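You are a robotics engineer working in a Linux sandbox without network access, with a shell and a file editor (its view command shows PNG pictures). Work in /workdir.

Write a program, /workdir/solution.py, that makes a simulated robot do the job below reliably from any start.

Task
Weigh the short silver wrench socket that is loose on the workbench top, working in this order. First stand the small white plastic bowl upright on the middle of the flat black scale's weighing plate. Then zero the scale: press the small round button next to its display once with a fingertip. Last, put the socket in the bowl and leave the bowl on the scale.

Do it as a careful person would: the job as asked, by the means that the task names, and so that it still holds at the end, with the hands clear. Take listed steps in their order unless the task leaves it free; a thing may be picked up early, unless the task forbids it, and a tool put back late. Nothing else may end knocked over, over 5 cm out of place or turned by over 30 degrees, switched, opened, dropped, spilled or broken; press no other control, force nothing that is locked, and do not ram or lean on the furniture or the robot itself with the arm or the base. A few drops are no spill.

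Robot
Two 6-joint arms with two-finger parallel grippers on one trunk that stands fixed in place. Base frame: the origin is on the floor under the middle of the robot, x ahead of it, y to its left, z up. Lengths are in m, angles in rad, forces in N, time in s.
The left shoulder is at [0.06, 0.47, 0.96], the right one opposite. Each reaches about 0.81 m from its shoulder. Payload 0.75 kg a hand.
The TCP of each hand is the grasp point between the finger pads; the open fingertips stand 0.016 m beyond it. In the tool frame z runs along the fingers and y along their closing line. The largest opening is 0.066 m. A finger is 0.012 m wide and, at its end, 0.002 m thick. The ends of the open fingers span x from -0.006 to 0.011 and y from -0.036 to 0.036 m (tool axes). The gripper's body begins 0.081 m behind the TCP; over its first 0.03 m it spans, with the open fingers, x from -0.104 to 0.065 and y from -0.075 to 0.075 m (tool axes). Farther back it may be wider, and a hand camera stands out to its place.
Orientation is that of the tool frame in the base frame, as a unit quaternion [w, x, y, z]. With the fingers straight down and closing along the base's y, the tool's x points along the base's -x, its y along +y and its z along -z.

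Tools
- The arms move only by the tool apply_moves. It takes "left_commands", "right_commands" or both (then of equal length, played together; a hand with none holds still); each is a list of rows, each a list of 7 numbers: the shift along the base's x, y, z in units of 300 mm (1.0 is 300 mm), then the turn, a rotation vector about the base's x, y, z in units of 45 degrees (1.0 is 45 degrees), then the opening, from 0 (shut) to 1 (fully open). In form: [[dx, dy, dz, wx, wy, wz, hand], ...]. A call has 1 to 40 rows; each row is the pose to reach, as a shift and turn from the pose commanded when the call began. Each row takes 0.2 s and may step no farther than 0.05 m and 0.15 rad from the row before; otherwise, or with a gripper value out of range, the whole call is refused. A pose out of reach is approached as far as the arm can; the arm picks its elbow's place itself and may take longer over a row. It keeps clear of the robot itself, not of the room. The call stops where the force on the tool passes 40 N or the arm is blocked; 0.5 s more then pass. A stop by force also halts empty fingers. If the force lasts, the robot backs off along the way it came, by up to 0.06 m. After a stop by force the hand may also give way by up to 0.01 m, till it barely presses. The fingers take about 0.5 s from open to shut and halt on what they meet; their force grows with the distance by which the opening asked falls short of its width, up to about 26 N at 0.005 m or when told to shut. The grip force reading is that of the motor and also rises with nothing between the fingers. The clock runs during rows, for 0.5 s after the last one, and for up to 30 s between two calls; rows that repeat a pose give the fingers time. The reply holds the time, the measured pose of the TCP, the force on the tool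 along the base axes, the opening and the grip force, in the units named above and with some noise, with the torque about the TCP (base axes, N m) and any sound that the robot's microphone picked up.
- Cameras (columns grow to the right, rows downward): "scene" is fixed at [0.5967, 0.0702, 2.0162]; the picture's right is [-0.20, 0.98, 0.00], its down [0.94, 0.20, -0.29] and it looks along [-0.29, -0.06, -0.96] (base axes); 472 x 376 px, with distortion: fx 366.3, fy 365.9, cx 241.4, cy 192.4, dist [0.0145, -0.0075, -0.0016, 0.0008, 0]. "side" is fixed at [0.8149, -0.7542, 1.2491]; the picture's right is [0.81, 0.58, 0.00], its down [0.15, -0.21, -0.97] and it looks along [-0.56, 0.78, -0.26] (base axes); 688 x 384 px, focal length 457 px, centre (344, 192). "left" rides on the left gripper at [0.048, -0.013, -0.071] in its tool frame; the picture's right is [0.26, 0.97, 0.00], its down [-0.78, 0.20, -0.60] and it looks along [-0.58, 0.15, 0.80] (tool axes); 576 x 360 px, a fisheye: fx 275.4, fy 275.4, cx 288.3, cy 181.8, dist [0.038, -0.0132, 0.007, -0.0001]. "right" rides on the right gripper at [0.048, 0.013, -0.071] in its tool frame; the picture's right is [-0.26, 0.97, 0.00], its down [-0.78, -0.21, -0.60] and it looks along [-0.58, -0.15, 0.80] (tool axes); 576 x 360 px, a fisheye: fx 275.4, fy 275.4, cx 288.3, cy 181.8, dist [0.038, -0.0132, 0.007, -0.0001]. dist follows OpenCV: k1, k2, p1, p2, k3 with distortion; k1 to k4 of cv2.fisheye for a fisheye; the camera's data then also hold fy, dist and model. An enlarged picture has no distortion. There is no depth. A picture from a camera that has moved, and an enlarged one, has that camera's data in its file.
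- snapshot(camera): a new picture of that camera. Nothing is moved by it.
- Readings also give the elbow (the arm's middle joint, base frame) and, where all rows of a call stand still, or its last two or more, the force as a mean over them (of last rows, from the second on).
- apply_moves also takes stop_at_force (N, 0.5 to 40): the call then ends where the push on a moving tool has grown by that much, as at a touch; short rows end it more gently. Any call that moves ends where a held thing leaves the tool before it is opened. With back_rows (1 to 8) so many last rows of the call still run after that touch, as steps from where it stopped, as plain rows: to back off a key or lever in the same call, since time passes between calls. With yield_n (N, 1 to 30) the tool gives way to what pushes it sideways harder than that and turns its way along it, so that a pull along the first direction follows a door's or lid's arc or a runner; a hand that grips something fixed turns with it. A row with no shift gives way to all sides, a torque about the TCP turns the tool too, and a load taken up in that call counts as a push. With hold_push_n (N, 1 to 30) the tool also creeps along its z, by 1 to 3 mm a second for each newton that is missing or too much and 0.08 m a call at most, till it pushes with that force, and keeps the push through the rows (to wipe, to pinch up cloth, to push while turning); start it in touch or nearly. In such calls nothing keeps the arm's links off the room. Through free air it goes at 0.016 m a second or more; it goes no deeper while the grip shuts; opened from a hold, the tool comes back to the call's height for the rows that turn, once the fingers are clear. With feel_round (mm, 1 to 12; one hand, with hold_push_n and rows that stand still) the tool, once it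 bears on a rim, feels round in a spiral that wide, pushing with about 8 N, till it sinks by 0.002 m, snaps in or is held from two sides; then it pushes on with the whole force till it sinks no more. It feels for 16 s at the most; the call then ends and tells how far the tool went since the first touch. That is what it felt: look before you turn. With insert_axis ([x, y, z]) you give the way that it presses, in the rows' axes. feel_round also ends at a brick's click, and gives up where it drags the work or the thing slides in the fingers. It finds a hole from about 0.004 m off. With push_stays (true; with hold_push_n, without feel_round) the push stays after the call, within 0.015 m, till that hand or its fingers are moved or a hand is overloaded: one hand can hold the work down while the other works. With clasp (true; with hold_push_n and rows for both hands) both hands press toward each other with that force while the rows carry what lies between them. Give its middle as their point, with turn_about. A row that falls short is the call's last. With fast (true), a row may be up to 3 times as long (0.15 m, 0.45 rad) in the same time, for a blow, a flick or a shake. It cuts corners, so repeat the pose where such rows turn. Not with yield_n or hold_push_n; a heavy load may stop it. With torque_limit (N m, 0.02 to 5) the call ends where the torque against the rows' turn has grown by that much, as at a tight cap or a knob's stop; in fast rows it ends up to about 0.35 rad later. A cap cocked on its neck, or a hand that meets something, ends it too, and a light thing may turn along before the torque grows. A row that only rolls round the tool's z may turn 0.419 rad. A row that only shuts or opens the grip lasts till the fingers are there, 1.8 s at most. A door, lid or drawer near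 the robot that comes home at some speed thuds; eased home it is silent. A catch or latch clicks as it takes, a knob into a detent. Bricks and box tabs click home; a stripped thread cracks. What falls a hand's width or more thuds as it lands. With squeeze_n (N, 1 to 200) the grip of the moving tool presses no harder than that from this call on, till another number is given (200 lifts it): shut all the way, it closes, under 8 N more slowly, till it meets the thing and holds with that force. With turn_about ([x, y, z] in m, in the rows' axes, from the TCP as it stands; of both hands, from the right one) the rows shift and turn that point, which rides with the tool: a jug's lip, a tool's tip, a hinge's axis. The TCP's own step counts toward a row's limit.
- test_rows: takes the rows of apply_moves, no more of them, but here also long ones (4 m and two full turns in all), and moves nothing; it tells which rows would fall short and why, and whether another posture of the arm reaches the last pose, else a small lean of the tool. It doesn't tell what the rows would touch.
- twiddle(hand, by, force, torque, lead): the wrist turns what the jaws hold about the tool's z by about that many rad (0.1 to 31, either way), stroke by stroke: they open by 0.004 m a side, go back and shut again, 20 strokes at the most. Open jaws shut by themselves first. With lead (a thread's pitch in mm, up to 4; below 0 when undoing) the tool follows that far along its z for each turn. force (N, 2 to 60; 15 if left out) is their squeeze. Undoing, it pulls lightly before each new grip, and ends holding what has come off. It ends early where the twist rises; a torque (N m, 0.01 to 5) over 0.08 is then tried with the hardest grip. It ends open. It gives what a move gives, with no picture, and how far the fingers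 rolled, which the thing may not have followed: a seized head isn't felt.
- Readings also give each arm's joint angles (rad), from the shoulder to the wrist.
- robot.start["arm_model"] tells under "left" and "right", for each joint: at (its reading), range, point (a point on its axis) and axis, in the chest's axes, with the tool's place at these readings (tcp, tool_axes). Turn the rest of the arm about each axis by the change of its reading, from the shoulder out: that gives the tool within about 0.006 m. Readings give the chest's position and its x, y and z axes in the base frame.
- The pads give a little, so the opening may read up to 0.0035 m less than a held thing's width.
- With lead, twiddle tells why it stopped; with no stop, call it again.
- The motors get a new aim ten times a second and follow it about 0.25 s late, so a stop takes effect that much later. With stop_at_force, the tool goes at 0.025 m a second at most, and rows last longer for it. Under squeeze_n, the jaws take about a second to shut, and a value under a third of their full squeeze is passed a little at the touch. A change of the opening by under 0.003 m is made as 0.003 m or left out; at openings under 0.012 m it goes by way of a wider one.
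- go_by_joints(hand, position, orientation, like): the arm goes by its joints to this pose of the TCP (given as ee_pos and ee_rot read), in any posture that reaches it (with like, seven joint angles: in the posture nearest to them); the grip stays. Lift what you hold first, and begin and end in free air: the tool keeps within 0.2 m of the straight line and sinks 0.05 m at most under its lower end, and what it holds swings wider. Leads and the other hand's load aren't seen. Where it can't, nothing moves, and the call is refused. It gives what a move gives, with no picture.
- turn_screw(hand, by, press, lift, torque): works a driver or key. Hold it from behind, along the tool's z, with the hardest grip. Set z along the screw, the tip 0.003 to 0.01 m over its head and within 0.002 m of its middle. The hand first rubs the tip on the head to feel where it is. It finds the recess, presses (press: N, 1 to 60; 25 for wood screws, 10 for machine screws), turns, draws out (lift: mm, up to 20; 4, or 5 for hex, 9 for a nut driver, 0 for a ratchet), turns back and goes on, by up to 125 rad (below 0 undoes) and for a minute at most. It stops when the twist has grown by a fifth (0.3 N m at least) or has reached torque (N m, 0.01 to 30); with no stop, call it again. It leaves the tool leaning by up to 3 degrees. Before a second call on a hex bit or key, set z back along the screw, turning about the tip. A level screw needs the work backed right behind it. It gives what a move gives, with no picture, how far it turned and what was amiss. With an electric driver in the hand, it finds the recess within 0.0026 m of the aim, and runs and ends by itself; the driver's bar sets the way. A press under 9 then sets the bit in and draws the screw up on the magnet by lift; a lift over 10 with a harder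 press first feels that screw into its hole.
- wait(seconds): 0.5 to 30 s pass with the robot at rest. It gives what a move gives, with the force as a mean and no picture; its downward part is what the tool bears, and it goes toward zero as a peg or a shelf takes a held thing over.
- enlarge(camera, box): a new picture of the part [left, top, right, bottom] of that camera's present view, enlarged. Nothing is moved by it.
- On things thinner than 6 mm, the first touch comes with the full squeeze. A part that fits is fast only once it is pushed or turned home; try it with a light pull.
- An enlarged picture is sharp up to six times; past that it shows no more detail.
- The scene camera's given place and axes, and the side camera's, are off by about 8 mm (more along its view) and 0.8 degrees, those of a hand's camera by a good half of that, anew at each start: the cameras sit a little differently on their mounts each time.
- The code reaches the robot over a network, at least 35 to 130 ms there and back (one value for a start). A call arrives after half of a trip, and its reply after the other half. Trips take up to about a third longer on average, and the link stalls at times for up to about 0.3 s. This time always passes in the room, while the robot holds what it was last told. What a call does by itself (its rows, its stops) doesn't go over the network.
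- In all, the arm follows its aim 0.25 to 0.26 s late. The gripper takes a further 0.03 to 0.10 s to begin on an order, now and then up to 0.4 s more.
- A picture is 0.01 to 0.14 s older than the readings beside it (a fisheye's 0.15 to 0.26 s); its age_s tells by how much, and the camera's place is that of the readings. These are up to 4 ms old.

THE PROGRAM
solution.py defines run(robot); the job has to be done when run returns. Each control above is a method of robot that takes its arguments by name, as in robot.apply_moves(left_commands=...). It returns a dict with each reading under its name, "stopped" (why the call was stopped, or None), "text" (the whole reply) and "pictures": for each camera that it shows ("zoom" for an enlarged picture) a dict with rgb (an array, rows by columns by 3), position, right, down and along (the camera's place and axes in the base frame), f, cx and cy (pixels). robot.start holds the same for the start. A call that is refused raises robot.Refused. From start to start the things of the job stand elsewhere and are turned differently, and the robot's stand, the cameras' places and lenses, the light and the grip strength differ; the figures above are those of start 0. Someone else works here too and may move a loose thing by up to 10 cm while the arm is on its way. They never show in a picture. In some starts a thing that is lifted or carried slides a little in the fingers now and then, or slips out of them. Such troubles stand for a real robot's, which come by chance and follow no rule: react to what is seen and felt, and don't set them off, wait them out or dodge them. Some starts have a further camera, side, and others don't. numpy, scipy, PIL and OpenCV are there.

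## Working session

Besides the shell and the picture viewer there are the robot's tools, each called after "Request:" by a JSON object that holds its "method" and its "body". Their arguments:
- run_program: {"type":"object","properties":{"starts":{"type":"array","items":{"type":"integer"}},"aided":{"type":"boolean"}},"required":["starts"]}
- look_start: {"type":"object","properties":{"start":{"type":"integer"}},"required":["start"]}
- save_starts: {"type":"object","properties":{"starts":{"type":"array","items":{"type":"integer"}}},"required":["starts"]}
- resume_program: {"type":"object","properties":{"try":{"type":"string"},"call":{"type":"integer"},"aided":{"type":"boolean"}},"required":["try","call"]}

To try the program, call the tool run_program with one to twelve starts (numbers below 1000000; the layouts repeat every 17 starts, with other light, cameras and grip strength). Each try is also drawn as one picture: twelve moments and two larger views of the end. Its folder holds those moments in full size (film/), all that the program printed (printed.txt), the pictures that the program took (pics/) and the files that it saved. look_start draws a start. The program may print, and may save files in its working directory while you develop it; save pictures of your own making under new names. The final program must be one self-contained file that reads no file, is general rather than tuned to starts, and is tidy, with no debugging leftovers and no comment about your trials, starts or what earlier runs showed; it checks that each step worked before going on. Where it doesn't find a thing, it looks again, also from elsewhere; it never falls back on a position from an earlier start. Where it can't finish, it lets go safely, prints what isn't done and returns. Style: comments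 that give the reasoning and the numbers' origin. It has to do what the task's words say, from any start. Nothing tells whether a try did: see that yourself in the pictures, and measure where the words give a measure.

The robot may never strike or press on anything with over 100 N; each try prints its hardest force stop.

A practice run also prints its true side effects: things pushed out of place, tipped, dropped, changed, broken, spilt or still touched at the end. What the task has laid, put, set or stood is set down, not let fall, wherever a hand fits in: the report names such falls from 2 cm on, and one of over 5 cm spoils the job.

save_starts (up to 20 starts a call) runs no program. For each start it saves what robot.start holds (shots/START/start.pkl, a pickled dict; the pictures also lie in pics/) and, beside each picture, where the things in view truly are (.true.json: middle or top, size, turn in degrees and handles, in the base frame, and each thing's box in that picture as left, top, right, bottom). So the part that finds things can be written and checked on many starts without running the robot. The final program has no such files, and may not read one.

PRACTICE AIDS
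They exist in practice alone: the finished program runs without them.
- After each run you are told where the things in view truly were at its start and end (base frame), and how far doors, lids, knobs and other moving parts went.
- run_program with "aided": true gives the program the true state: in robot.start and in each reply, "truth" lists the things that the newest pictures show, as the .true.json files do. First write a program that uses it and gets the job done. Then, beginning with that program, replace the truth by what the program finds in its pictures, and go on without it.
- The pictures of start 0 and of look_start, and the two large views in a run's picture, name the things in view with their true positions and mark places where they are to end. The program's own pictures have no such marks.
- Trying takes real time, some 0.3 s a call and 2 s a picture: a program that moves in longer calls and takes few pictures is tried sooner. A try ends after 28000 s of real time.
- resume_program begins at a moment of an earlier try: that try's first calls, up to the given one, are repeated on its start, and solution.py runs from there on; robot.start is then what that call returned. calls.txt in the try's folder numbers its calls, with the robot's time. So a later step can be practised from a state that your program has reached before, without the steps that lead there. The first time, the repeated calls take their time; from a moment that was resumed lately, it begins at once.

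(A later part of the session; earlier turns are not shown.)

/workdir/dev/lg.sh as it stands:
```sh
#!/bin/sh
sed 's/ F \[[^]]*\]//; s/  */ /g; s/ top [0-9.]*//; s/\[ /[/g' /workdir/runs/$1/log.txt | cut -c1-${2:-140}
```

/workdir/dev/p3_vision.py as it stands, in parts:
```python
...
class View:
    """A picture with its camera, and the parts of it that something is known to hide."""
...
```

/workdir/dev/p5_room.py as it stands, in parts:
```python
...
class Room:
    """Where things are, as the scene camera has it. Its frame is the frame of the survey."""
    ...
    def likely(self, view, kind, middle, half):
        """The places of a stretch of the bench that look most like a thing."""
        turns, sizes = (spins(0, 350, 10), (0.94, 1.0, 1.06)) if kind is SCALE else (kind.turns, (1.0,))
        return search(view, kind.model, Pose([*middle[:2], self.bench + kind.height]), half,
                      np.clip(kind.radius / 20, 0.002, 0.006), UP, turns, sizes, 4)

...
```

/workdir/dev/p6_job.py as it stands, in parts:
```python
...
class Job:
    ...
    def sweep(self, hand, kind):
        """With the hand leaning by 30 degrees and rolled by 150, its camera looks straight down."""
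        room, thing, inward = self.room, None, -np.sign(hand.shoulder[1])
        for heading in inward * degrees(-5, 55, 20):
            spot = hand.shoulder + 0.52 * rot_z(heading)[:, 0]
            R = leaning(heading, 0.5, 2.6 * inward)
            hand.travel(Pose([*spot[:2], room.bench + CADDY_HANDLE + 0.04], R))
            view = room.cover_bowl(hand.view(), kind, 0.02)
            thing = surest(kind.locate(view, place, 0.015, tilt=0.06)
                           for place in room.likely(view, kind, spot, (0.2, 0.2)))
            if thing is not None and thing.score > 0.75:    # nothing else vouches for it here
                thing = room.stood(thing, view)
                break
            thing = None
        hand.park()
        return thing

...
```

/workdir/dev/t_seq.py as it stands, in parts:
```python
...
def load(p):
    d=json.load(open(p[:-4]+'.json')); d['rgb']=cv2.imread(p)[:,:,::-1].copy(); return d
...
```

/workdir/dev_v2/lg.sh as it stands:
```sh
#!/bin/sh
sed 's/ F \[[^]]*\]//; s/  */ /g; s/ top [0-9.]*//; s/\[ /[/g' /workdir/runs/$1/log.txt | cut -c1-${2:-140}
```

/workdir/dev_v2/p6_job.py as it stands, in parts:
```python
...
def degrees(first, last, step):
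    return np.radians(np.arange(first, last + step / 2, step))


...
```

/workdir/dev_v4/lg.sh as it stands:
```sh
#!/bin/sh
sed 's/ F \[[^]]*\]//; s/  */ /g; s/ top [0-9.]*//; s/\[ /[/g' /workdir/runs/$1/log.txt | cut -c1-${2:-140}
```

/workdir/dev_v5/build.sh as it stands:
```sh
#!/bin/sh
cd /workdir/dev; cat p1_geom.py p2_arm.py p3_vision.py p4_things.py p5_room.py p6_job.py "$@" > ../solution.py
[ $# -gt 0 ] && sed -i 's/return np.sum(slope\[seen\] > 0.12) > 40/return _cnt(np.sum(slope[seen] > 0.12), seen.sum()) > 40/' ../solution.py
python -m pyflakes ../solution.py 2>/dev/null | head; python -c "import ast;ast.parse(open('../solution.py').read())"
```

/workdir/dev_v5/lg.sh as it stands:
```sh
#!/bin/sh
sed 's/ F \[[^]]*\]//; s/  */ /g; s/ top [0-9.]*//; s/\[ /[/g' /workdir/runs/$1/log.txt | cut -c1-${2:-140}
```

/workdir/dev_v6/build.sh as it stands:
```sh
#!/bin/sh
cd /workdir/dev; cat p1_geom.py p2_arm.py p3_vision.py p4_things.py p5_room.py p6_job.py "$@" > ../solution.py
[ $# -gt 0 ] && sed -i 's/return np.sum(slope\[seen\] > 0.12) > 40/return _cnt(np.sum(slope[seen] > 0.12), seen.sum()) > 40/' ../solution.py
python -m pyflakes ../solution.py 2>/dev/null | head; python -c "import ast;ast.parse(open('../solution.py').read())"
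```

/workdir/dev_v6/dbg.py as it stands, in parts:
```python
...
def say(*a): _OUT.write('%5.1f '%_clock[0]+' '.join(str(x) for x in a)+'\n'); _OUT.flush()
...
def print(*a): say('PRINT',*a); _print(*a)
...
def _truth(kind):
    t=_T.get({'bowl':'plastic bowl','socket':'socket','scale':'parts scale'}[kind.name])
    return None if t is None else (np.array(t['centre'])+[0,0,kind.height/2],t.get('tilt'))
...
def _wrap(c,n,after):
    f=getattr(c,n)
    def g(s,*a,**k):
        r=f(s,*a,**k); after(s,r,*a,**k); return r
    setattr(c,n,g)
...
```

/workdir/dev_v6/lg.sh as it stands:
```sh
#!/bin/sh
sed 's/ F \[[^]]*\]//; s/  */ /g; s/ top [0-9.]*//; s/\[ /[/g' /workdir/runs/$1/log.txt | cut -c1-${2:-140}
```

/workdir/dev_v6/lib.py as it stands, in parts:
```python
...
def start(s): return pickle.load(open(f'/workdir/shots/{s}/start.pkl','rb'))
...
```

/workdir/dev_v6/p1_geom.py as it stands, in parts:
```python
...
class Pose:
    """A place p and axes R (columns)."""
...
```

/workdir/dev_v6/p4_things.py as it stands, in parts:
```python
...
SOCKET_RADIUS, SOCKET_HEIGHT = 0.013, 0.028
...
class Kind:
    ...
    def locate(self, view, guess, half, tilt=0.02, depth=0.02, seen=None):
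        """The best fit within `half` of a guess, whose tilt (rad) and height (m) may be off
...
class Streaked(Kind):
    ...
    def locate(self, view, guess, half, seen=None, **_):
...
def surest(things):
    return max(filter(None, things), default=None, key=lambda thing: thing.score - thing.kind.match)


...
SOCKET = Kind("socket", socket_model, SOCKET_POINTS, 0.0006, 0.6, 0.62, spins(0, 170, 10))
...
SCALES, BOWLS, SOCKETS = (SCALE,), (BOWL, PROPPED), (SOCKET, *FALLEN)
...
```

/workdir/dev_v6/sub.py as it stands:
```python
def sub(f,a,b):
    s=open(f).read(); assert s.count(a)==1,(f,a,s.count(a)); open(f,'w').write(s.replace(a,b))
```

Request:
{"method": "run_program", "body": {"starts": [170,171,177,183,175,186], "aided": true}}

```text
start 170: the program ran to its end; ended at 235 s after 166 calls; force stops 0; side effects: none; picture: runs/036_start170/film.png
truly, at the start (base frame, m): plastic bowl middle [0.417, 0.069, 0.938], turned -72.0 degrees; parts scale pan top [0.488, -0.11, 0.918], turned -90.0 degrees; parts scale tare button middle [0.384, -0.165, 0.919], slid to -0.0 (shut 0.0, open 0.002); socket middle [0.533, -0.36, 0.92], turned 90.0 degrees; parts scale middle [0.47, -0.11, 0.909], turned -90.0 degrees; woodworking vise jaw middle [0.275, -0.37, 0.835], slid to 0.0 (shut -0.12, open 0.044); green mat middle [0.515, -0.41, 0.904], turned -90.0 degrees; ball-peen hammer middle [0.568, 0.425, 0.913], turned -6.0 degrees
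truly, at the end (base frame, m): plastic bowl middle [0.485, -0.109, 0.956], turned -99.0 degrees; parts scale pan top [0.488, -0.11, 0.918], turned -90.0 degrees; parts scale tare button middle [0.384, -0.165, 0.919], slid to -0.0 (shut 0.0, open 0.002); socket middle [0.508, -0.1, 0.935], turned -127.0 degrees; woodworking vise jaw middle [0.275, -0.37, 0.835], slid to 0.0 (shut -0.12, open 0.044); pliers jaw middle [0.473, -0.623, 0.908], turned to 0.0 degrees (shut 0.0, open 28.0); green mat middle [0.515, -0.407, 0.904], turned -90.0 degrees; combination pliers middle [0.475, -0.643, 0.908], turned -8.0 degrees; woodworking vise handle middle [0.222, -0.374, 0.741], turned to 0.0 degrees (shut 0.0, open 360.0)
truly, parts that move: parts scale tare button slides from 0 (shut) to 2 (open) mm: -0 at the start, -0 to 2 on the way, -0 at the end; woodworking vise jaw slides from -120 (shut) to 44 (open) mm: 0 at the start, 0 to 0 on the way, 0 at the end; pliers jaw turns from 0 (shut) to 28 (open) degrees: 0 at the start, 0 to 0 on the way, 0 at the end; woodworking vise handle turns from 0 (shut) to 360 (open) degrees: 0 at the start, 0 to 0 on the way, 0 at the end; grinder disc turns from 0 (shut) to 360 (open) degrees: 0 at the start, 0 to 0 on the way, 0 at the end
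Trouble: dev drop.
Trouble: the right arm was stopped in row 7 (right hand): the held thing left the tool.
Done: the socket is in the bowl, on the scale that was zeroed with that bowl.

start 171: the program ran to its end; ended at 512 s after 367 calls; force stops 0; side effects: none; picture: runs/036_start171/film.png
truly, at the start (base frame, m): plastic bowl middle [0.431, 0.132, 0.938], turned 100.0 degrees; parts scale pan top [0.488, -0.06, 0.918], turned -90.0 degrees; parts scale tare button middle [0.384, -0.115, 0.919], slid to -0.0 (shut 0.0, open 0.002); socket middle [0.532, -0.309, 0.92], turned 131.0 degrees; parts scale middle [0.47, -0.06, 0.909], turned -90.0 degrees; woodworking vise jaw middle [0.275, -0.32, 0.835], slid to 0.0 (shut -0.12, open 0.044); green mat middle [0.515, -0.36, 0.904], turned -90.0 degrees
truly, at the end (base frame, m): plastic bowl middle [0.483, -0.051, 0.956], turned 88.0 degrees; parts scale pan top [0.488, -0.06, 0.918], turned -90.0 degrees; parts scale tare button middle [0.384, -0.115, 0.919], slid to -0.0 (shut 0.0, open 0.002); socket middle [0.492, -0.116, 0.932], turned -148.0 degrees; pliers jaw middle [0.473, -0.573, 0.908], turned to 0.0 degrees (shut 0.0, open 28.0); combination pliers middle [0.475, -0.593, 0.908], turned -8.0 degrees; woodworking vise jaw middle [0.275, -0.32, 0.835], slid to 0.0 (shut -0.12, open 0.044); green mat middle [0.515, -0.36, 0.904], turned -90.0 degrees; woodworking vise handle middle [0.222, -0.324, 0.741], turned to 0.0 degrees (shut 0.0, open 360.0)
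truly, parts that move: parts scale tare button slides from 0 (shut) to 2 (open) mm: -0 at the start, -0 to 2 on the way, -0 at the end; woodworking vise jaw slides from -120 (shut) to 44 (open) mm: 0 at the start, 0 to 0 on the way, 0 at the end; pliers jaw turns from 0 (shut) to 28 (open) degrees: 0 at the start, 0 to 0 on the way, 0 at the end; woodworking vise handle turns from 0 (shut) to 360 (open) degrees: 0 at the start, 0 to 0 on the way, 0 at the end; right top bench drawer slides from 0 (shut) to 451 (open) mm: 0 at the start, 0 to 0 on the way, 0 at the end; grinder disc turns from 0 (shut) to 360 (open) degrees: 0 at the start, 0 to 0 on the way, 0 at the end
Trouble: dev drop.
Trouble: the socket is not to be seen.
Trouble: the socket is not to be seen.
Trouble: the socket is not to be seen.
Trouble: the socket is not to be seen.
Trouble: the socket is not to be seen.
Trouble: the socket is not to be seen.
Not done: putting the socket in the bowl.

start 177: the program ran to its end; ended at 234 s after 161 calls; force stops 0; side effects: none; picture: runs/036_start177/film.png
truly, at the start (base frame, m): plastic bowl middle [0.54, 0.066, 0.938], turned 167.0 degrees; parts scale pan top [0.538, -0.11, 0.918], turned -90.0 degrees; parts scale tare button middle [0.434, -0.165, 0.919], slid to -0.0 (shut 0.0, open 0.002); socket middle [0.602, -0.416, 0.92], turned -126.0 degrees; parts scale middle [0.52, -0.11, 0.909], turned -90.0 degrees; woodworking vise jaw middle [0.325, -0.37, 0.835], slid to 0.0 (shut -0.12, open 0.044); green mat middle [0.565, -0.41, 0.904], turned -90.0 degrees
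truly, at the end (base frame, m): plastic bowl middle [0.54, -0.1, 0.956], turned 154.0 degrees; parts scale pan top [0.538, -0.11, 0.918], turned -90.0 degrees; parts scale tare button middle [0.434, -0.165, 0.919], slid to -0.0 (shut 0.0, open 0.002); socket middle [0.551, -0.089, 0.936], turned -74.0 degrees; woodworking vise jaw middle [0.325, -0.37, 0.835], slid to 0.0 (shut -0.12, open 0.044); pliers jaw middle [0.523, -0.623, 0.908], turned to 0.0 degrees (shut 0.0, open 28.0); green mat middle [0.565, -0.41, 0.904], turned -90.0 degrees; combination pliers middle [0.525, -0.643, 0.908], turned -8.0 degrees; woodworking vise handle middle [0.272, -0.374, 0.741], turned to 0.0 degrees (shut 0.0, open 360.0)
truly, parts that move: parts scale tare button slides from 0 (shut) to 2 (open) mm: -0 at the start, -0 to 2 on the way, -0 at the end; woodworking vise jaw slides from -120 (shut) to 44 (open) mm: 0 at the start, 0 to 0 on the way, 0 at the end; pliers jaw turns from 0 (shut) to 28 (open) degrees: 0 at the start, 0 to 0 on the way, 0 at the end; woodworking vise handle turns from 0 (shut) to 360 (open) degrees: 0 at the start, 0 to 0 on the way, 0 at the end; right top bench drawer slides from 0 (shut) to 451 (open) mm: 0 at the start, 0 to 0 on the way, 0 at the end; grinder disc turns from 0 (shut) to 360 (open) degrees: 0 at the start, 0 to 0 on the way, 0 at the end
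Trouble: dev drop.
Trouble: the right arm was stopped in row 8 (right hand): the held thing left the tool.
Done: the socket is in the bowl, on the scale that was zeroed with that bowl.

start 183: the program ran to its end; ended at 180 s after 126 calls; force stops 0; side effects: socket was let fall 3 cm into its place; picture: runs/036_start183/film.png
truly, at the start (base frame, m): plastic bowl middle [0.546, 0.167, 0.938], turned -89.0 degrees; parts scale pan top [0.538, -0.01, 0.918], turned -90.0 degrees; parts scale tare button middle [0.434, -0.065, 0.919], slid to -0.0 (shut 0.0, open 0.002); socket middle [0.532, -0.201, 0.92], turned 145.0 degrees; parts scale middle [0.52, -0.01, 0.909], turned -90.0 degrees; woodworking vise jaw middle [0.325, -0.27, 0.835], slid to 0.0 (shut -0.12, open 0.044)
truly, at the end (base frame, m): plastic bowl middle [0.542, -0.01, 0.956], turned -107.0 degrees; parts scale pan top [0.538, -0.01, 0.918], turned -90.0 degrees; parts scale tare button middle [0.434, -0.065, 0.919], slid to -0.0 (shut 0.0, open 0.002); socket middle [0.562, 0.007, 0.935], turned 132.0 degrees; pliers jaw middle [0.523, -0.523, 0.908], turned to 0.0 degrees (shut 0.0, open 28.0); combination pliers middle [0.525, -0.543, 0.908], turned -8.0 degrees; woodworking vise jaw middle [0.325, -0.27, 0.835], slid to 0.0 (shut -0.12, open 0.044); green mat middle [0.565, -0.31, 0.904], turned -90.0 degrees
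truly, parts that move: parts scale tare button slides from 0 (shut) to 2 (open) mm: -0 at the start, -0 to 2 on the way, -0 at the end; woodworking vise jaw slides from -120 (shut) to 44 (open) mm: 0 at the start, 0 to 0 on the way, 0 at the end; pliers jaw turns from 0 (shut) to 28 (open) degrees: 0 at the start, 0 to 0 on the way, 0 at the end; right top bench drawer slides from 0 (shut) to 451 (open) mm: 0 at the start, 0 to 0 on the way, 0 at the end; woodworking vise handle turns from 0 (shut) to 360 (open) degrees: 0 at the start, 0 to 0 on the way, 0 at the end
Trouble: the bowl is not where it was.
Trouble: dev drop.
Done: the socket is in the bowl, on the scale that was zeroed with that bowl.

start 175: the program ran to its end; ended at 258 s after 169 calls; force stops 0; side effects: none; picture: runs/036_start175/film.png
truly, at the start (base frame, m): plastic bowl middle [0.477, 0.134, 0.938], turned 83.0 degrees; parts scale pan top [0.538, -0.06, 0.918], turned -90.0 degrees; parts scale tare button middle [0.434, -0.115, 0.919], slid to -0.0 (shut 0.0, open 0.002); socket middle [0.613, -0.349, 0.92], turned -170.0 degrees; parts scale middle [0.52, -0.06, 0.909], turned -90.0 degrees; woodworking vise jaw middle [0.325, -0.32, 0.835], slid to 0.0 (shut -0.12, open 0.044)
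truly, at the end (base frame, m): plastic bowl middle [0.537, -0.064, 0.956], turned 77.0 degrees; parts scale pan top [0.538, -0.06, 0.918], turned -90.0 degrees; parts scale tare button middle [0.434, -0.115, 0.919], slid to -0.0 (shut 0.0, open 0.002); socket middle [0.551, -0.05, 0.936], turned -121.0 degrees; woodworking vise jaw middle [0.325, -0.32, 0.835], slid to 0.0 (shut -0.12, open 0.044); pliers jaw middle [0.523, -0.573, 0.908], turned to 0.0 degrees (shut 0.0, open 28.0); combination pliers middle [0.525, -0.593, 0.908], turned -8.0 degrees; green mat middle [0.565, -0.36, 0.904], turned -90.0 degrees; woodworking vise handle middle [0.272, -0.324, 0.741], turned to 0.0 degrees (shut 0.0, open 360.0)
truly, parts that move: parts scale tare button slides from 0 (shut) to 2 (open) mm: -0 at the start, -0 to 2 on the way, -0 at the end; woodworking vise jaw slides from -120 (shut) to 44 (open) mm: 0 at the start, 0 to 0 on the way, 0 at the end; pliers jaw turns from 0 (shut) to 28 (open) degrees: 0 at the start, 0 to 0 on the way, 0 at the end; woodworking vise handle turns from 0 (shut) to 360 (open) degrees: 0 at the start, 0 to 0 on the way, 0 at the end; right top bench drawer slides from 0 (shut) to 451 (open) mm: 0 at the start, 0 to 0 on the way, 0 at the end
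Trouble: the right arm was stopped in row 7 (right hand): the held thing left the tool.
Trouble: dev drop.
Done: the socket is in the bowl, on the scale that was zeroed with that bowl.

start 186: the program ran to its end; ended at 172 s after 123 calls; force stops 0; side effects: none; picture: runs/036_start186/film.png
truly, at the start (base frame, m): plastic bowl middle [0.54, 0.166, 0.938], turned -84.0 degrees; parts scale pan top [0.588, -0.01, 0.918], turned -90.0 degrees; parts scale tare button middle [0.484, -0.065, 0.919], slid to -0.0 (shut 0.0, open 0.002); socket middle [0.576, -0.328, 0.92], turned -111.0 degrees; woodworking vise jaw middle [0.375, -0.27, 0.835], slid to 0.0 (shut -0.12, open 0.044); parts scale middle [0.57, -0.01, 0.909], turned -90.0 degrees
truly, at the end (base frame, m): plastic bowl middle [0.59, -0.01, 0.956], turned -108.0 degrees; parts scale pan top [0.588, -0.01, 0.918], turned -90.0 degrees; parts scale tare button middle [0.484, -0.065, 0.919], slid to -0.0 (shut 0.0, open 0.002); socket middle [0.598, -0.005, 0.936], turned -53.0 degrees; woodworking vise jaw middle [0.375, -0.27, 0.835], slid to 0.0 (shut -0.12, open 0.044); pliers jaw middle [0.573, -0.523, 0.908], turned to 0.0 degrees (shut 0.0, open 28.0); combination pliers middle [0.575, -0.543, 0.908], turned -8.0 degrees
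truly, parts that move: parts scale tare button slides from 0 (shut) to 2 (open) mm: -0 at the start, -0 to 2 on the way, -0 at the end; woodworking vise jaw slides from -120 (shut) to 44 (open) mm: 0 at the start, 0 to 0 on the way, 0 at the end; pliers jaw turns from 0 (shut) to 28 (open) degrees: 0 at the start, 0 to 0 on the way, 0 at the end; right top bench drawer slides from 0 (shut) to 451 (open) mm: 0 at the start, 0 to 0 on the way, 0 at the end; woodworking vise handle turns from 0 (shut) to 360 (open) degrees: 0 at the start, 0 to 0 on the way, 0 at the end
Trouble: the bowl is not where it was.
Trouble: dev drop.
Done: the socket is in the bowl, on the scale that was zeroed with that bowl.
```

```bash
cd /workdir/dev; ./lg.sh 036_start171 150 | awk '/FAULT/{c=1} c' | awk '/not to be seen/{exit} /socket hand|move#/' | grep -v "match 0.[0-3]" ; ./lg.sh 036_start170 150 | grep -B6 -A3 "TRUE green"; cd ../runs/036_start171; ls pics/*_right.png | sed -n 8,20p
```

```text
 98.6 move#72 r to [504.3 -161.5 1045. ] lean 32 bend 0.71 err [0.6 -1.6 -0.3] w 0.0372
103.7 move#73 r to [260.6 -460.9 1133.5] lean 2 bend 1.48 err [0.2 0.7 0.6] w 0.0660
108.3 move#84 l to [223.7 584.2 1142.3] lean 4 bend 1.48 err [-3.7 -3. 1. ] w 0.0660
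110.9 move#85 r to [225.7 -573.8 1133.5] lean 2 bend 1.48 err [-0.6 1. 0.9] w 0.0660
115.1 move#93 l to [258.6 471.3 1142.3] lean 4 bend 1.48 err [-5.1 0.8 2.7] w 0.0660
117.6 move#94 r to [260.6 -460.9 1133.5] lean 2 bend 1.48 err [-2.9 -0.7 2. ] w 0.0660
125.4 move#96 l to [577.9 515.3 1112.7] lean 29 bend 0.77 err [0.2 -0.5 0.7] w 0.0660
126.5 locate#98 socket hand NONE seen 1.00 match 0.48 -guess [8.1 5.1 -16.3] tilt 0.4 -true [184. 748.4 -51.5] 0
126.5 locate#98 socket hand NONE seen 1.00 match 0.46 -guess [11.6 9.8 -16. ] tilt 0.3 -true [215.5 599.2 -51.3] 0
126.5 locate#98 socket hand NONE seen 1.00 match 0.45 -guess [7.6 1.8 -16. ] tilt 0.3 -true [215.5 599.2 -51.3] 0
126.5 locate#98 socket hand NONE seen 1.00 match 0.48 -guess [-9.2 8.4 12.6] tilt 1.0 -true [222.7 605.7 -22.6] 0
129.6 move#99 l to [562.2 335.4 1112.7] lean 29 bend 0.78 err [-1.8 1.5 2.8] w 0.0660
130.6 locate#101 socket hand OK seen 0.78 match 0.79 -guess [-2.5 3.9 -1.1] tilt 2.0 -true [219.7 599.3 -36.4] 0
130.6 locate#101 socket hand NONE seen 1.00 match 0.42 -guess [11. -0.8 -14.4] tilt 0.4 -true [227.2 412.6 -49.7] 0
130.6 locate#101 socket hand NONE seen 1.00 match 0.50 -guess [10.5 -0.1 -14.6] tilt 0.6 -true [242.6 453.4 -49.9] 0
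130.6 locate#101 socket hand NONE seen 1.00 match 0.41 -guess [10.4 -2.7 15.8] tilt 0.3 -true [-25.4 560.7 -19.5] 0
133.7 move#102 l to [485.9 171.7 1112.7] lean 29 bend 0.81 err [-0.5 1.3 4.5] w 0.0660
134.8 locate#104 socket hand NONE seen 1.00 match 0.42 -guess [1.3 2.6 -2.1] tilt 0.4 -true [-0.8 434.4 -37.4] 0
137.9 move#105 l to [358.2 44. 1112.7] lean 29 bend 0.84 err [-0.3 2. 1.6] w 0.0660
138.9 locate#107 socket hand NONE seen 1.00 match 0.42 -guess [0.9 15.6 4.5] tilt 1.1 -true [-109. 69.7 -30.8] 0
138.9 locate#107 socket hand NONE seen 1.00 match 0.52 -guess [-0.1 -5. -8.8] tilt 2.3 -true [-108. 79. -44.1] 0
138.9 locate#107 socket hand NONE seen 1.00 match 0.46 -guess [-0.3 1.9 -4.2] tilt 1.4 -true [-108.1 79.9 -39.4] 0
138.9 locate#107 socket hand NONE seen 1.00 match 0.45 -guess [5.2 0.3 5.4] tilt 0.9 -true [-178.6 100.4 -29.9] 0
144.6 move#108 l to [258.6 471.3 1142.3] lean 4 bend 1.48 err [1. -1. 0.5] w 0.0660
152.7 move#110 r to [577.9 -515.3 1112.7] lean 29 bend 0.86 err [-1.4 0.1 0.1] w 0.0660
156.8 move#113 r to [562.2 -335.4 1112.7] lean 29 bend 0.89 err [-0.4 1.2 0.6] w 0.0660
160.9 move#116 r to [485.9 -171.7 1112.7] lean 29 bend 0.91 err [1. -0.7 0.4] w 0.0660
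161.9 locate#118 socket hand NONE seen 0.53 match 0.74 -guess [-0.5 -2.3 20. ] tilt 1.3 -true [-4.6 14. -15.3] 0
161.9 locate#118 socket hand NONE seen 1.00 match 0.43 -guess [-3.2 1. -7.8] tilt 0.8 -true [-111.4 51.2 -43.1] 0
161.9 locate#118 socket hand NONE seen 0.88 match 0.46 -guess [8.6 -12.1 21.3] tilt 2.7 -true [-99.5 68.2 -14. ] 0
161.9 locate#118 socket hand NONE seen 0.88 match 0.48 -guess [6.7 -3.6 16. ] tilt 3.3 -true [-101.4 70.7 -19.3] 0
165.0 move#119 r to [358.2 -44. 1112.7] lean 29 bend 0.93 err [0.5 -0.4 1.8] w 0.0660
166.0 locate#121 socket hand NONE seen 1.00 match 0.43 -guess [3.9 -10.3 -40. ] tilt 0.1 -true [-113.9 77.6 -75.3] 0
166.0 locate#121 socket hand NONE seen 1.00 match 0.45 -guess [2.8 -4.9 -12.5] tilt 2.2 -true [-117.1 55.1 -47.8] 0
166.0 locate#121 socket hand NONE seen 1.00 match 0.40 -guess [-1.5 -3.2 -0.2] tilt 0.1 -true [-189.4 -101.3 -35.5] 0
171.9 move#122 r to [260.6 -460.9 1133.5] lean 2 bend 1.48 err [0.3 1.8 0.2] w 0.0660
203.7 move#144 r to [493.7 -250.1 943.3] lean 30 bend 1.56 err [-0.4 0.1 0.3] w 0.0660
204.8 locate#146 socket-ly hand OK seen 1.00 match 0.76 -guess [-2. 0. 0.] tilt 0.0 -true [-13.9 -9.8 -11.7] 90
204.8 adjust r [-7. -10.3 -12.9] [1. 1.2 0. ]
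207.6 move#147 r to [502.6 -245.6 910.9] lean 30 bend 1.57 err [-0.2 -1.5 0.4] w 0.0500
207.6 settle [-0.2 -1.5 0.4]
208.7 TRUE socket [524. -234. 913.] by [6. 0. 0.] tilt 91 yaw -139.0
208.7 TRUE green mat [515. -407. 904.] by [0. 3. 0.] tilt 0 yaw -90.0
208.7 grip 0.0 0.028
210.7 TRUE socket [522. -231. 940.] by [-2. 3. 27.] tilt 91 yaw -139.0
210.7 move#149 r to [502.6 -245.6 940.9] lean 30 bend 1.53 err [-0. -2.1 -2.5] w 0.0280
pics/132_right.png
pics/135_right.png
pics/139_right.png
pics/142_right.png
pics/186_right.png
pics/189_right.png
pics/192_right.png
pics/196_right.png
pics/238_right.png
pics/241_right.png
pics/245_right.png
pics/248_right.png
pics/290_right.png
```

```bash
cd /workdir/runs/036_start171; python3 - <<'E'
import pickle,cv2,numpy as np
V,L=pickle.load(open('views.pkl','rb'))
ims=[p['rgb'][:,:,::-1] for p in V if p['call'] in (101,115,118,121)]
cv2.imwrite('/workdir/m.png',np.vstack([np.hstack(ims[:2]),np.hstack(ims[2:4])]))
E
```

```text
(no output)
```

View /workdir/m.png

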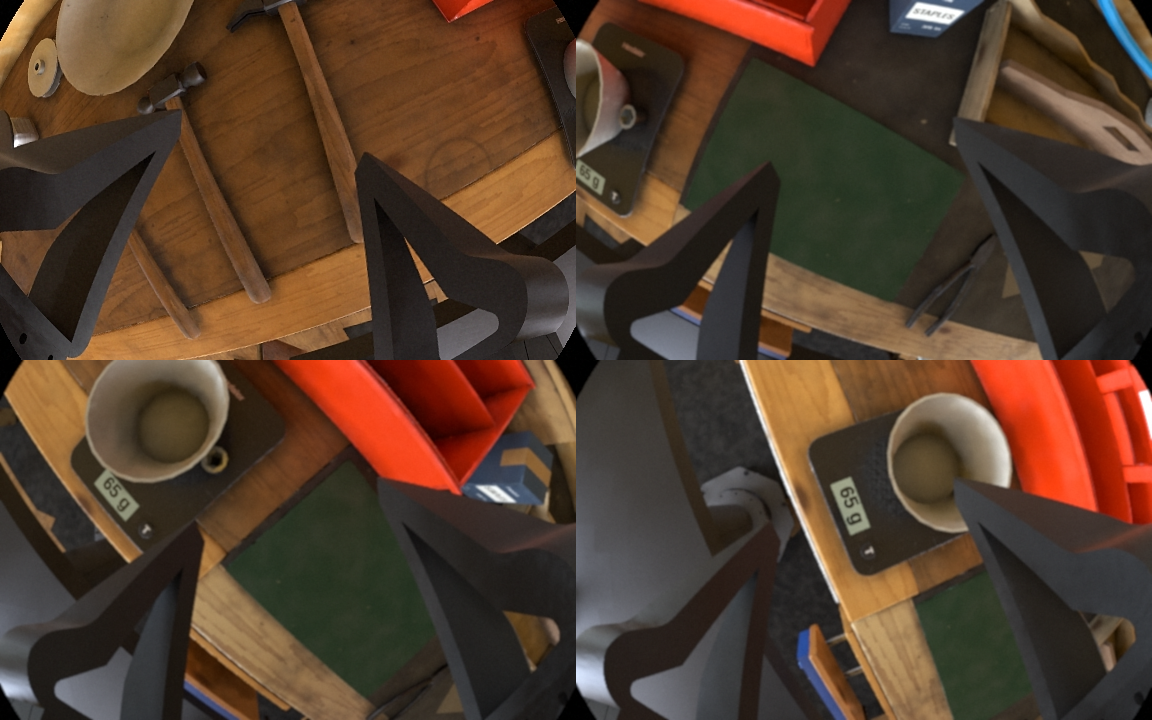

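```bash
cd /workdir/dev; cat > t_sweep3.py <<'E'
exec(open('/workdir/dev/lib.py').read())
class Rb: pass
rb=Rb(); rb.start=start(0); room=Job(rb).room
for run in sys.argv[1:]:
    V,L=pickle.load(open(f'/workdir/runs/{run}/views.pkl','rb')); V={p['call']:p for p in V if p.get('model')=='fisheye'}
    done=set(); n=0
    for l in L:
        c=l['call']
        if c in V and c not in done and l['half']==0.015 and l['k']=={'tilt':0.06} and l['kind']=='socket':
            done.add(c); n+=1
            if n>16: break
            v=View(V[c],Pose(*l['camera'])); v.covers=l['covers'][:12]
            room.bench=l['guess'][0][2]-SOCKET_HEIGHT; spot=v.camera.p
            tr=np.array(V[c]['truth']['socket']['centre'])
            th=surest(SOCKET.locate(v,pl,0.015,tilt=0.06) for pl in room.likely(v,SOCKET,spot,(0.2,0.2)))
            if th: print(run,c,len(l['covers']),'%.2f'%th.score,(th.p-tr-[0,0,0.014])*1e3)
E
python3 t_sweep3.py 036_start171 036_start170 036_start177 036_start175 036_start183 036_start186; grep -c "socket hand" ../runs/036_*/log.txt
```

```text
036_start171 101 13 0.70 [219.7 599.3 -36.5]
036_start171 118 13 0.67 [ -4.7  14.  -14.7]
036_start170 115 13 0.91 [ -6.9 -14.8 -13.2]
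036_start177 115 13 0.90 [-11.    8.1 -22.8]
036_start175 138 13 1.00 [-2.8 -3.7 -6. ]
036_start175 141 13 0.77 [-6.1 -4.2 -4.3]
../runs/036_start170/log.txt:31
../runs/036_start171/log.txt:195
../runs/036_start175/log.txt:37
../runs/036_start177/log.txt:33
../runs/036_start183/log.txt:4
../runs/036_start186/log.txt:7
```

```bash
cd /workdir/dev; python3 - <<'E'
from sub import sub
sub('p6_job.py','degrees(-5, 55, 20):','degrees(-5, 55, 15):')
sub('p6_job.py','thing.score > 0.75:    # nothing else vouches for it here','thing.score > 0.8:     # other round things score up to 0.7')
E
cat > f_blind.py <<'E'

# ---- DEV: the scene camera's search misses one kind of thing the first two times
import zlib
_find=Room.find; _B=[2]
def _bfind(s,kinds,guess):
    which=(SCALES,BOWLS,SOCKETS)[int(round(abs(_T['socket']['yaw']) if _B[0]==2 else _B[1]))%3]
    if _B[0]==2 and len(_B)==1: _B.append(round(abs(_T['socket']['yaw'])))
    if kinds is which and _B[0]>0:
        _B[0]-=1; say('BLIND',kinds[0].name); return None
    return _find(s,kinds,guess)
Room.find=_bfind
_wrap(Job,'sweep',lambda s,r,h,k: say('SWEEP',h.side,k.name,r and (r.p-_truth(k)[0])*1e3,r and r.score))
E
./build.sh dbg.py f_blind.py; sed -n 52,92p p6_job.py
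```

```text
                    hand.calibrate(hand.picture())
            hand.park()
        self.room.scale = self.find(SCALES, None)
        self.room.map_caddy()

    def find(self, kinds, guess):
        """From above; then with the arms swung out of the way; then with the hands' cameras."""
        thing = self.room.find(kinds, guess)
        if thing is None:
            for hand in self.hands:
                hand.park(0.6)
            thing = self.room.find(kinds, guess)
            for hand in self.hands:
                hand.park()
        for hand in self.hands:
            thing = thing or self.sweep(hand, kinds[0])
        if thing is None:
            raise Trouble(f"the {kinds[0].name} is not to be seen")
        return thing

    def sweep(self, hand, kind):
        """With the hand leaning by 30 degrees and rolled by 150, its camera looks straight down."""
        room, thing, inward = self.room, None, -np.sign(hand.shoulder[1])
        for heading in inward * degrees(-5, 55, 15):
            spot = hand.shoulder + 0.52 * rot_z(heading)[:, 0]
            R = leaning(heading, 0.5, 2.6 * inward)
            hand.travel(Pose([*spot[:2], room.bench + CADDY_HANDLE + 0.04], R))
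            view = room.cover_bowl(hand.view(), kind, 0.02)
            thing = surest(kind.locate(view, place, 0.015, tilt=0.06)
                           for place in room.likely(view, kind, spot, (0.2, 0.2)))
            if thing is not None and thing.score > 0.8:     # other round things score up to 0.7
                thing = room.stood(thing, view)
                break
            thing = None
        hand.park()
        return thing

    def moved(self, known, suspect=False):
        """Whether someone has moved a thing; `suspect` decides where the scene camera cannot.
        A thing that was doubted before and then found at the same place again is trusted."""
        moved = self.room.moved(known)
```

Request:
{"method": "run_program", "body": {"starts": [187,188,190,191,194,195], "aided": true}}

```text
start 187: the program ran to its end; ended at 201 s after 136 calls; force stops 0; side effects: none; picture: runs/037_start187/film.png
truly, at the start (base frame, m): plastic bowl middle [0.417, 0.069, 0.938], turned -72.0 degrees; parts scale pan top [0.488, -0.11, 0.918], turned -90.0 degrees; parts scale tare button middle [0.384, -0.165, 0.919], slid to -0.0 (shut 0.0, open 0.002); socket middle [0.533, -0.36, 0.92], turned 91.0 degrees; parts scale middle [0.47, -0.11, 0.909], turned -90.0 degrees; woodworking vise jaw middle [0.275, -0.37, 0.835], slid to 0.0 (shut -0.12, open 0.044); green mat middle [0.515, -0.41, 0.904], turned -90.0 degrees; ball-peen hammer middle [0.567, 0.425, 0.913], turned -6.0 degrees
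truly, at the end (base frame, m): plastic bowl middle [0.487, -0.111, 0.956], turned -106.0 degrees; parts scale pan top [0.488, -0.11, 0.918], turned -90.0 degrees; parts scale tare button middle [0.384, -0.165, 0.919], slid to -0.0 (shut 0.0, open 0.002); socket middle [0.498, -0.105, 0.936], turned 118.0 degrees; woodworking vise jaw middle [0.275, -0.37, 0.835], slid to 0.0 (shut -0.12, open 0.044); pliers jaw middle [0.473, -0.623, 0.908], turned to 0.0 degrees (shut 0.0, open 28.0); green mat middle [0.515, -0.41, 0.904], turned -90.0 degrees; combination pliers middle [0.475, -0.643, 0.908], turned -8.0 degrees; woodworking vise handle middle [0.222, -0.374, 0.741], turned to 0.0 degrees (shut 0.0, open 360.0)
truly, parts that move: parts scale tare button slides from 0 (shut) to 2 (open) mm: -0 at the start, -0 to 2 on the way, -0 at the end; woodworking vise jaw slides from -120 (shut) to 44 (open) mm: 0 at the start, 0 to 0 on the way, 0 at the end; pliers jaw turns from 0 (shut) to 28 (open) degrees: 0 at the start, 0 to 0 on the way, 0 at the end; woodworking vise handle turns from 0 (shut) to 360 (open) degrees: 0 at the start, 0 to 0 on the way, 0 at the end; grinder disc turns from 0 (shut) to 360 (open) degrees: 0 at the start, 0 to 0 on the way, 0 at the end
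Trouble: the bowl has been moved.
Trouble: the bowl has been moved.
Done: the socket is in the bowl, on the scale that was zeroed with that bowl.

start 188: the program ran to its end; ended at 193 s after 123 calls; force stops 0; side effects: none; picture: runs/037_start188/film.png
truly, at the start (base frame, m): plastic bowl middle [0.431, 0.132, 0.938], turned 100.0 degrees; parts scale pan top [0.488, -0.06, 0.918], turned -90.0 degrees; parts scale tare button middle [0.384, -0.115, 0.919], slid to -0.0 (shut 0.0, open 0.002); socket middle [0.532, -0.309, 0.92], turned 131.0 degrees; parts scale middle [0.47, -0.06, 0.909], turned -90.0 degrees; woodworking vise jaw middle [0.275, -0.32, 0.835], slid to 0.0 (shut -0.12, open 0.044); green mat middle [0.515, -0.36, 0.904], turned -90.0 degrees; woodworking vise handle middle [0.222, -0.324, 0.741], turned to 0.0 degrees (shut 0.0, open 360.0)
truly, at the end (base frame, m): plastic bowl middle [0.493, -0.062, 0.956], turned 87.0 degrees; parts scale pan top [0.488, -0.06, 0.918], turned -90.0 degrees; parts scale tare button middle [0.384, -0.115, 0.919], slid to -0.0 (shut 0.0, open 0.002); socket middle [0.502, -0.051, 0.936], turned 154.0 degrees; pliers jaw middle [0.473, -0.573, 0.908], turned to 0.0 degrees (shut 0.0, open 28.0); combination pliers middle [0.475, -0.593, 0.908], turned -8.0 degrees; woodworking vise jaw middle [0.275, -0.32, 0.835], slid to 0.0 (shut -0.12, open 0.044); green mat middle [0.515, -0.36, 0.904], turned -90.0 degrees; woodworking vise handle middle [0.222, -0.324, 0.741], turned to 0.0 degrees (shut 0.0, open 360.0)
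truly, parts that move: parts scale tare button slides from 0 (shut) to 2 (open) mm: -0 at the start, -0 to 2 on the way, -0 at the end; woodworking vise jaw slides from -120 (shut) to 44 (open) mm: 0 at the start, 0 to 0 on the way, 0 at the end; woodworking vise handle turns from 0 (shut) to 360 (open) degrees: 0 at the start, 0 to 0 on the way, 0 at the end; pliers jaw turns from 0 (shut) to 28 (open) degrees: 0 at the start, 0 to 0 on the way, 0 at the end; right top bench drawer slides from 0 (shut) to 451 (open) mm: 0 at the start, 0 to 0 on the way, 0 at the end; grinder disc turns from 0 (shut) to 360 (open) degrees: 0 at the start, 0 to 0 on the way, 0 at the end
Trouble: the bowl is not where it was.
Done: the socket is in the bowl, on the scale that was zeroed with that bowl.

start 190: the program ran to its end; ended at 235 s after 149 calls; force stops 1, the hardest at 40 N; side effects: socket was let fall 3 cm into its place; picture: runs/037_start190/film.png
truly, at the start (base frame, m): plastic bowl middle [0.512, 0.129, 0.938], turned -105.0 degrees; parts scale pan top [0.588, -0.06, 0.918], turned -90.0 degrees; parts scale tare button middle [0.484, -0.115, 0.919], slid to -0.0 (shut 0.0, open 0.002); socket middle [0.661, -0.343, 0.92], turned -164.0 degrees; woodworking vise jaw middle [0.375, -0.32, 0.835], slid to 0.0 (shut -0.12, open 0.044); parts scale middle [0.57, -0.06, 0.909], turned -90.0 degrees
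truly, at the end (base frame, m): plastic bowl middle [0.585, -0.057, 0.956], turned -122.0 degrees; parts scale pan top [0.588, -0.06, 0.918], turned -90.0 degrees; parts scale tare button middle [0.484, -0.115, 0.919], slid to -0.0 (shut 0.0, open 0.002); socket middle [0.602, -0.045, 0.936], turned -139.0 degrees; woodworking vise jaw middle [0.375, -0.32, 0.835], slid to 0.0 (shut -0.12, open 0.044); pliers jaw middle [0.573, -0.573, 0.908], turned to 0.0 degrees (shut 0.0, open 28.0); combination pliers middle [0.575, -0.593, 0.908], turned -8.0 degrees
truly, parts that move: parts scale tare button slides from 0 (shut) to 2 (open) mm: -0 at the start, -0 to 1.9 on the way, -0 at the end; woodworking vise jaw slides from -120 (shut) to 44 (open) mm: 0 at the start, 0 to 0 on the way, 0 at the end; pliers jaw turns from 0 (shut) to 28 (open) degrees: 0 at the start, 0 to 0 on the way, 0 at the end; woodworking vise handle turns from 0 (shut) to 360 (open) degrees: 0 at the start, 0 to 0 on the way, 0 at the end; right top bench drawer slides from 0 (shut) to 451 (open) mm: 0 at the start, 0 to 0 on the way, 0 at the end
Trouble: the socket has been moved.
Done: the socket is in the bowl, on the scale that was zeroed with that bowl.

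start 191: the program ran to its end; ended at 189 s after 127 calls; force stops 0; side effects: none; picture: runs/037_start191/film.png
truly, at the start (base frame, m): plastic bowl middle [0.461, 0.274, 0.938], turned -172.0 degrees; parts scale pan top [0.488, 0.09, 0.918], turned -90.0 degrees; parts scale tare button middle [0.384, 0.035, 0.919], slid to -0.0 (shut 0.0, open 0.002); socket middle [0.568, -0.161, 0.92], turned 19.0 degrees; combination pliers middle [0.475, -0.443, 0.908], turned -8.0 degrees; pliers jaw middle [0.473, -0.423, 0.908], turned to 0.0 degrees (shut 0.0, open 28.0); parts scale middle [0.47, 0.09, 0.909], turned -90.0 degrees; green mat middle [0.515, -0.21, 0.904], turned -90.0 degrees; sandpaper sheet middle [0.612, -0.627, 0.903], its own corners [[0.482, -0.541, 0.903], [0.622, -0.783, 0.903], [0.743, -0.713, 0.903], [0.603, -0.471, 0.903]], 100% lying open; wooden lath middle [0.63, -0.61, 0.913], turned -78.0 degrees; woodworking vise jaw middle [0.275, -0.17, 0.835], slid to 0.0 (shut -0.12, open 0.044)
truly, at the end (base frame, m): plastic bowl middle [0.488, 0.089, 0.956], turned 164.0 degrees; parts scale pan top [0.488, 0.09, 0.918], turned -90.0 degrees; parts scale tare button middle [0.384, 0.035, 0.919], slid to -0.0 (shut 0.0, open 0.002); socket middle [0.494, 0.083, 0.936], turned -15.0 degrees; pliers jaw middle [0.473, -0.423, 0.908], turned to 0.0 degrees (shut 0.0, open 28.0); combination pliers middle [0.475, -0.443, 0.908], turned -8.0 degrees; woodworking vise jaw middle [0.275, -0.17, 0.835], slid to 0.0 (shut -0.12, open 0.044); green mat middle [0.515, -0.21, 0.904], turned -90.0 degrees
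truly, parts that move: parts scale tare button slides from 0 (shut) to 2 (open) mm: -0 at the start, -0 to 2 on the way, -0 at the end; pliers jaw turns from 0 (shut) to 28 (open) degrees: 0 at the start, 0 to 0 on the way, 0 at the end; woodworking vise jaw slides from -120 (shut) to 44 (open) mm: 0 at the start, 0 to 0 on the way, 0 at the end; right top bench drawer slides from 0 (shut) to 451 (open) mm: 0 at the start, 0 to 0 on the way, 0 at the end; woodworking vise handle turns from 0 (shut) to 360 (open) degrees: 0 at the start, 0 to 0 on the way, 0 at the end
Trouble: the bowl has been moved.
Done: the socket is in the bowl, on the scale that was zeroed with that bowl.

start 194: the program ran to its end; ended at 196 s after 128 calls; force stops 0; side effects: none; picture: runs/037_start194/film.png
truly, at the start (base frame, m): plastic bowl middle [0.54, 0.066, 0.938], turned 167.0 degrees; parts scale pan top [0.538, -0.11, 0.918], turned -90.0 degrees; parts scale tare button middle [0.434, -0.165, 0.919], slid to -0.0 (shut 0.0, open 0.002); socket middle [0.602, -0.416, 0.92], turned -126.0 degrees; parts scale middle [0.52, -0.11, 0.909], turned -90.0 degrees; woodworking vise jaw middle [0.325, -0.37, 0.835], slid to 0.0 (shut -0.12, open 0.044); green mat middle [0.565, -0.41, 0.904], turned -90.0 degrees
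truly, at the end (base frame, m): plastic bowl middle [0.539, -0.107, 0.956], turned 152.0 degrees; parts scale pan top [0.538, -0.11, 0.918], turned -90.0 degrees; parts scale tare button middle [0.434, -0.165, 0.919], slid to -0.0 (shut 0.0, open 0.002); socket middle [0.551, -0.096, 0.936], turned -88.0 degrees; woodworking vise jaw middle [0.325, -0.37, 0.835], slid to 0.0 (shut -0.12, open 0.044); pliers jaw middle [0.523, -0.623, 0.908], turned to 0.0 degrees (shut 0.0, open 28.0); green mat middle [0.565, -0.41, 0.904], turned -90.0 degrees; combination pliers middle [0.525, -0.643, 0.908], turned -8.0 degrees; woodworking vise handle middle [0.272, -0.374, 0.741], turned to 0.0 degrees (shut 0.0, open 360.0)
truly, parts that move: parts scale tare button slides from 0 (shut) to 2 (open) mm: -0 at the start, -0 to 2 on the way, -0 at the end; woodworking vise jaw slides from -120 (shut) to 44 (open) mm: 0 at the start, 0 to 0 on the way, 0 at the end; pliers jaw turns from 0 (shut) to 28 (open) degrees: 0 at the start, 0 to 0 on the way, 0 at the end; woodworking vise handle turns from 0 (shut) to 360 (open) degrees: 0 at the start, 0 to 0 on the way, 0 at the end; grinder disc turns from 0 (shut) to 360 (open) degrees: 0 at the start, 0 to 0 on the way, 0 at the end; right top bench drawer slides from 0 (shut) to 451 (open) mm: 0 at the start, 0 to 0 on the way, 0 at the end
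Trouble: the bowl has been moved.
Done: the socket is in the bowl, on the scale that was zeroed with that bowl.

start 195: the program ran to its end; ended at 187 s after 114 calls; force stops 0; side effects: none; picture: runs/037_start195/film.png
truly, at the start (base frame, m): plastic bowl middle [0.453, 0.124, 0.938], turned 26.0 degrees; parts scale pan top [0.538, -0.06, 0.918], turned -90.0 degrees; parts scale tare button middle [0.434, -0.115, 0.919], slid to -0.0 (shut 0.0, open 0.002); socket middle [0.588, -0.306, 0.92], turned 120.0 degrees; parts scale middle [0.52, -0.06, 0.909], turned -90.0 degrees; woodworking vise jaw middle [0.325, -0.32, 0.835], slid to 0.0 (shut -0.12, open 0.044); green mat middle [0.565, -0.36, 0.904], turned -90.0 degrees; woodworking vise handle middle [0.272, -0.324, 0.741], turned to 0.0 degrees (shut 0.0, open 360.0)
truly, at the end (base frame, m): plastic bowl middle [0.54, -0.059, 0.956], turned 14.0 degrees; parts scale pan top [0.538, -0.06, 0.918], turned -90.0 degrees; parts scale tare button middle [0.434, -0.115, 0.919], slid to -0.0 (shut 0.0, open 0.002); socket middle [0.556, -0.046, 0.936], turned 142.0 degrees; woodworking vise jaw middle [0.325, -0.32, 0.835], slid to 0.0 (shut -0.12, open 0.044); pliers jaw middle [0.523, -0.573, 0.908], turned to 0.0 degrees (shut 0.0, open 28.0); combination pliers middle [0.525, -0.593, 0.908], turned -8.0 degrees; green mat middle [0.565, -0.36, 0.904], turned -90.0 degrees; woodworking vise handle middle [0.272, -0.324, 0.741], turned to 0.0 degrees (shut 0.0, open 360.0)
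truly, parts that move: parts scale tare button slides from 0 (shut) to 2 (open) mm: -0 at the start, -0 to 2 on the way, -0 at the end; woodworking vise jaw slides from -120 (shut) to 44 (open) mm: 0 at the start, 0 to 0 on the way, 0 at the end; woodworking vise handle turns from 0 (shut) to 360 (open) degrees: 0 at the start, 0 to 0 on the way, 0 at the end; pliers jaw turns from 0 (shut) to 28 (open) degrees: 0 at the start, 0 to 0 on the way, 0 at the end; right top bench drawer slides from 0 (shut) to 451 (open) mm: 0 at the start, 0 to 0 on the way, 0 at the end
Done: the socket is in the bowl, on the scale that was zeroed with that bowl.
```

```bash
cd /workdir/dev; grep -h -E "SWEEP|BLIND|PRINT|CALL" ../runs/037_*/log.txt | sed 's/  */ /g' | cut -c1-170; ./lg.sh 037_start190 150 | grep -B5 -A6 "CALL.*force"
```

```text
 6.4 BLIND bowl
 12.0 BLIND bowl
 39.9 SWEEP left bowl [ 1.7 29.2 7.2] 0.8209896613380853
 49.4 PRINT Trouble: the bowl has been moved.
 99.1 PRINT Trouble: the bowl has been moved.
200.3 PRINT Done: the socket is in the bowl, on the scale that was zeroed with that bowl.
 21.2 PRINT Trouble: the bowl is not where it was.
 92.1 BLIND socket
 97.7 BLIND socket
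133.8 SWEEP left socket None None
152.1 SWEEP right socket [10.2 -0.7 0.9] 1.0
192.1 PRINT Done: the socket is in the bowl, on the scale that was zeroed with that bowl.
 38.1 CALL 29 apply_moves stopped in row 6 (left hand): the force on the tool passed its limit at 40 N (the readings are from after the stop); the commanded pose is now t
115.9 BLIND socket
121.5 BLIND socket
158.4 SWEEP left socket None None
176.1 SWEEP right socket [ 1.4 19.8 -15. ] 0.9215686274509803
182.9 PRINT Trouble: the socket has been moved.
234.0 PRINT Done: the socket is in the bowl, on the scale that was zeroed with that bowl.
 6.3 BLIND bowl
 12.2 BLIND bowl
 40.5 SWEEP left bowl [-0.7 2. -1.5] 0.816496580927726
 45.1 PRINT Trouble: the bowl has been moved.
188.3 PRINT Done: the socket is in the bowl, on the scale that was zeroed with that bowl.
 6.3 BLIND scale
 11.1 BLIND scale
 45.2 SWEEP left scale None None
 68.0 SWEEP right scale [-6. 2.3 1.6] 0.8924214965063204
 79.8 PRINT Trouble: the bowl has been moved.
195.1 PRINT Done: the socket is in the bowl, on the scale that was zeroed with that bowl.
 9.6 BLIND scale
 14.5 BLIND scale
 49.7 SWEEP left scale None None
 73.2 SWEEP right scale [ 8.6 5.5 16.7] 0.8458688387532618
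186.5 PRINT Done: the socket is in the bowl, on the scale that was zeroed with that bowl.
 35.2 locate#26 bowl hand OK seen 0.39 match 0.97 -guess [1.5 -1.7 -2.5] tilt 1.8 -true [6.7 -2.1 -10. ] 0
 35.2 locate#27 scale scene OK seen 0.43 match 0.95 -guess [-0.3 0.1 1.4] tilt 0.5 -true [5.2 -0.2 -7.6] 0
 35.2 moved? scale False
 35.2 locate#28 bowl scene OK seen 0.61 match 1.00 -guess [0.2 3.9 9.6] tilt 1.8 -true [7. 1.8 -0.4] 0
 38.1 TRUE plastic bowl [574. -47. 973.] by [2. -2. -8.] tilt 2 yaw -116.0
 38.1 CALL 29 apply_moves stopped in row 6 (left hand): the force on the tool passed its limit at 40 N (the readings are from after the stop); the com
 39.3 move#30 l to [580.8 13.3 995.2] lean 40 bend 0.33 err [-0.3 -1.2 1.8] w 0.0019
 40.5 TRUE plastic bowl [574. -44. 974.] by [1. 3. 2.] tilt 2 yaw -116.0
 40.5 move#31 l to [580.8 13.3 995.2] lean 40 bend 0.33 err [0.3 0.8 3.6] w 0.0019
 40.5 move#31 l to [580.8 13.3 995.2] lean 40 bend 0.33 err [0.3 0.8 3.6] w 0.0019
 43.1 TRUE plastic bowl [578. -49. 968.] by [4. -5. -6.] tilt 2 yaw -116.0
 43.1 move#32 l to [584.4 9.6 980.2] lean 40 bend 0.33 err [0.7 -0. 11.6] w 0.0019
```

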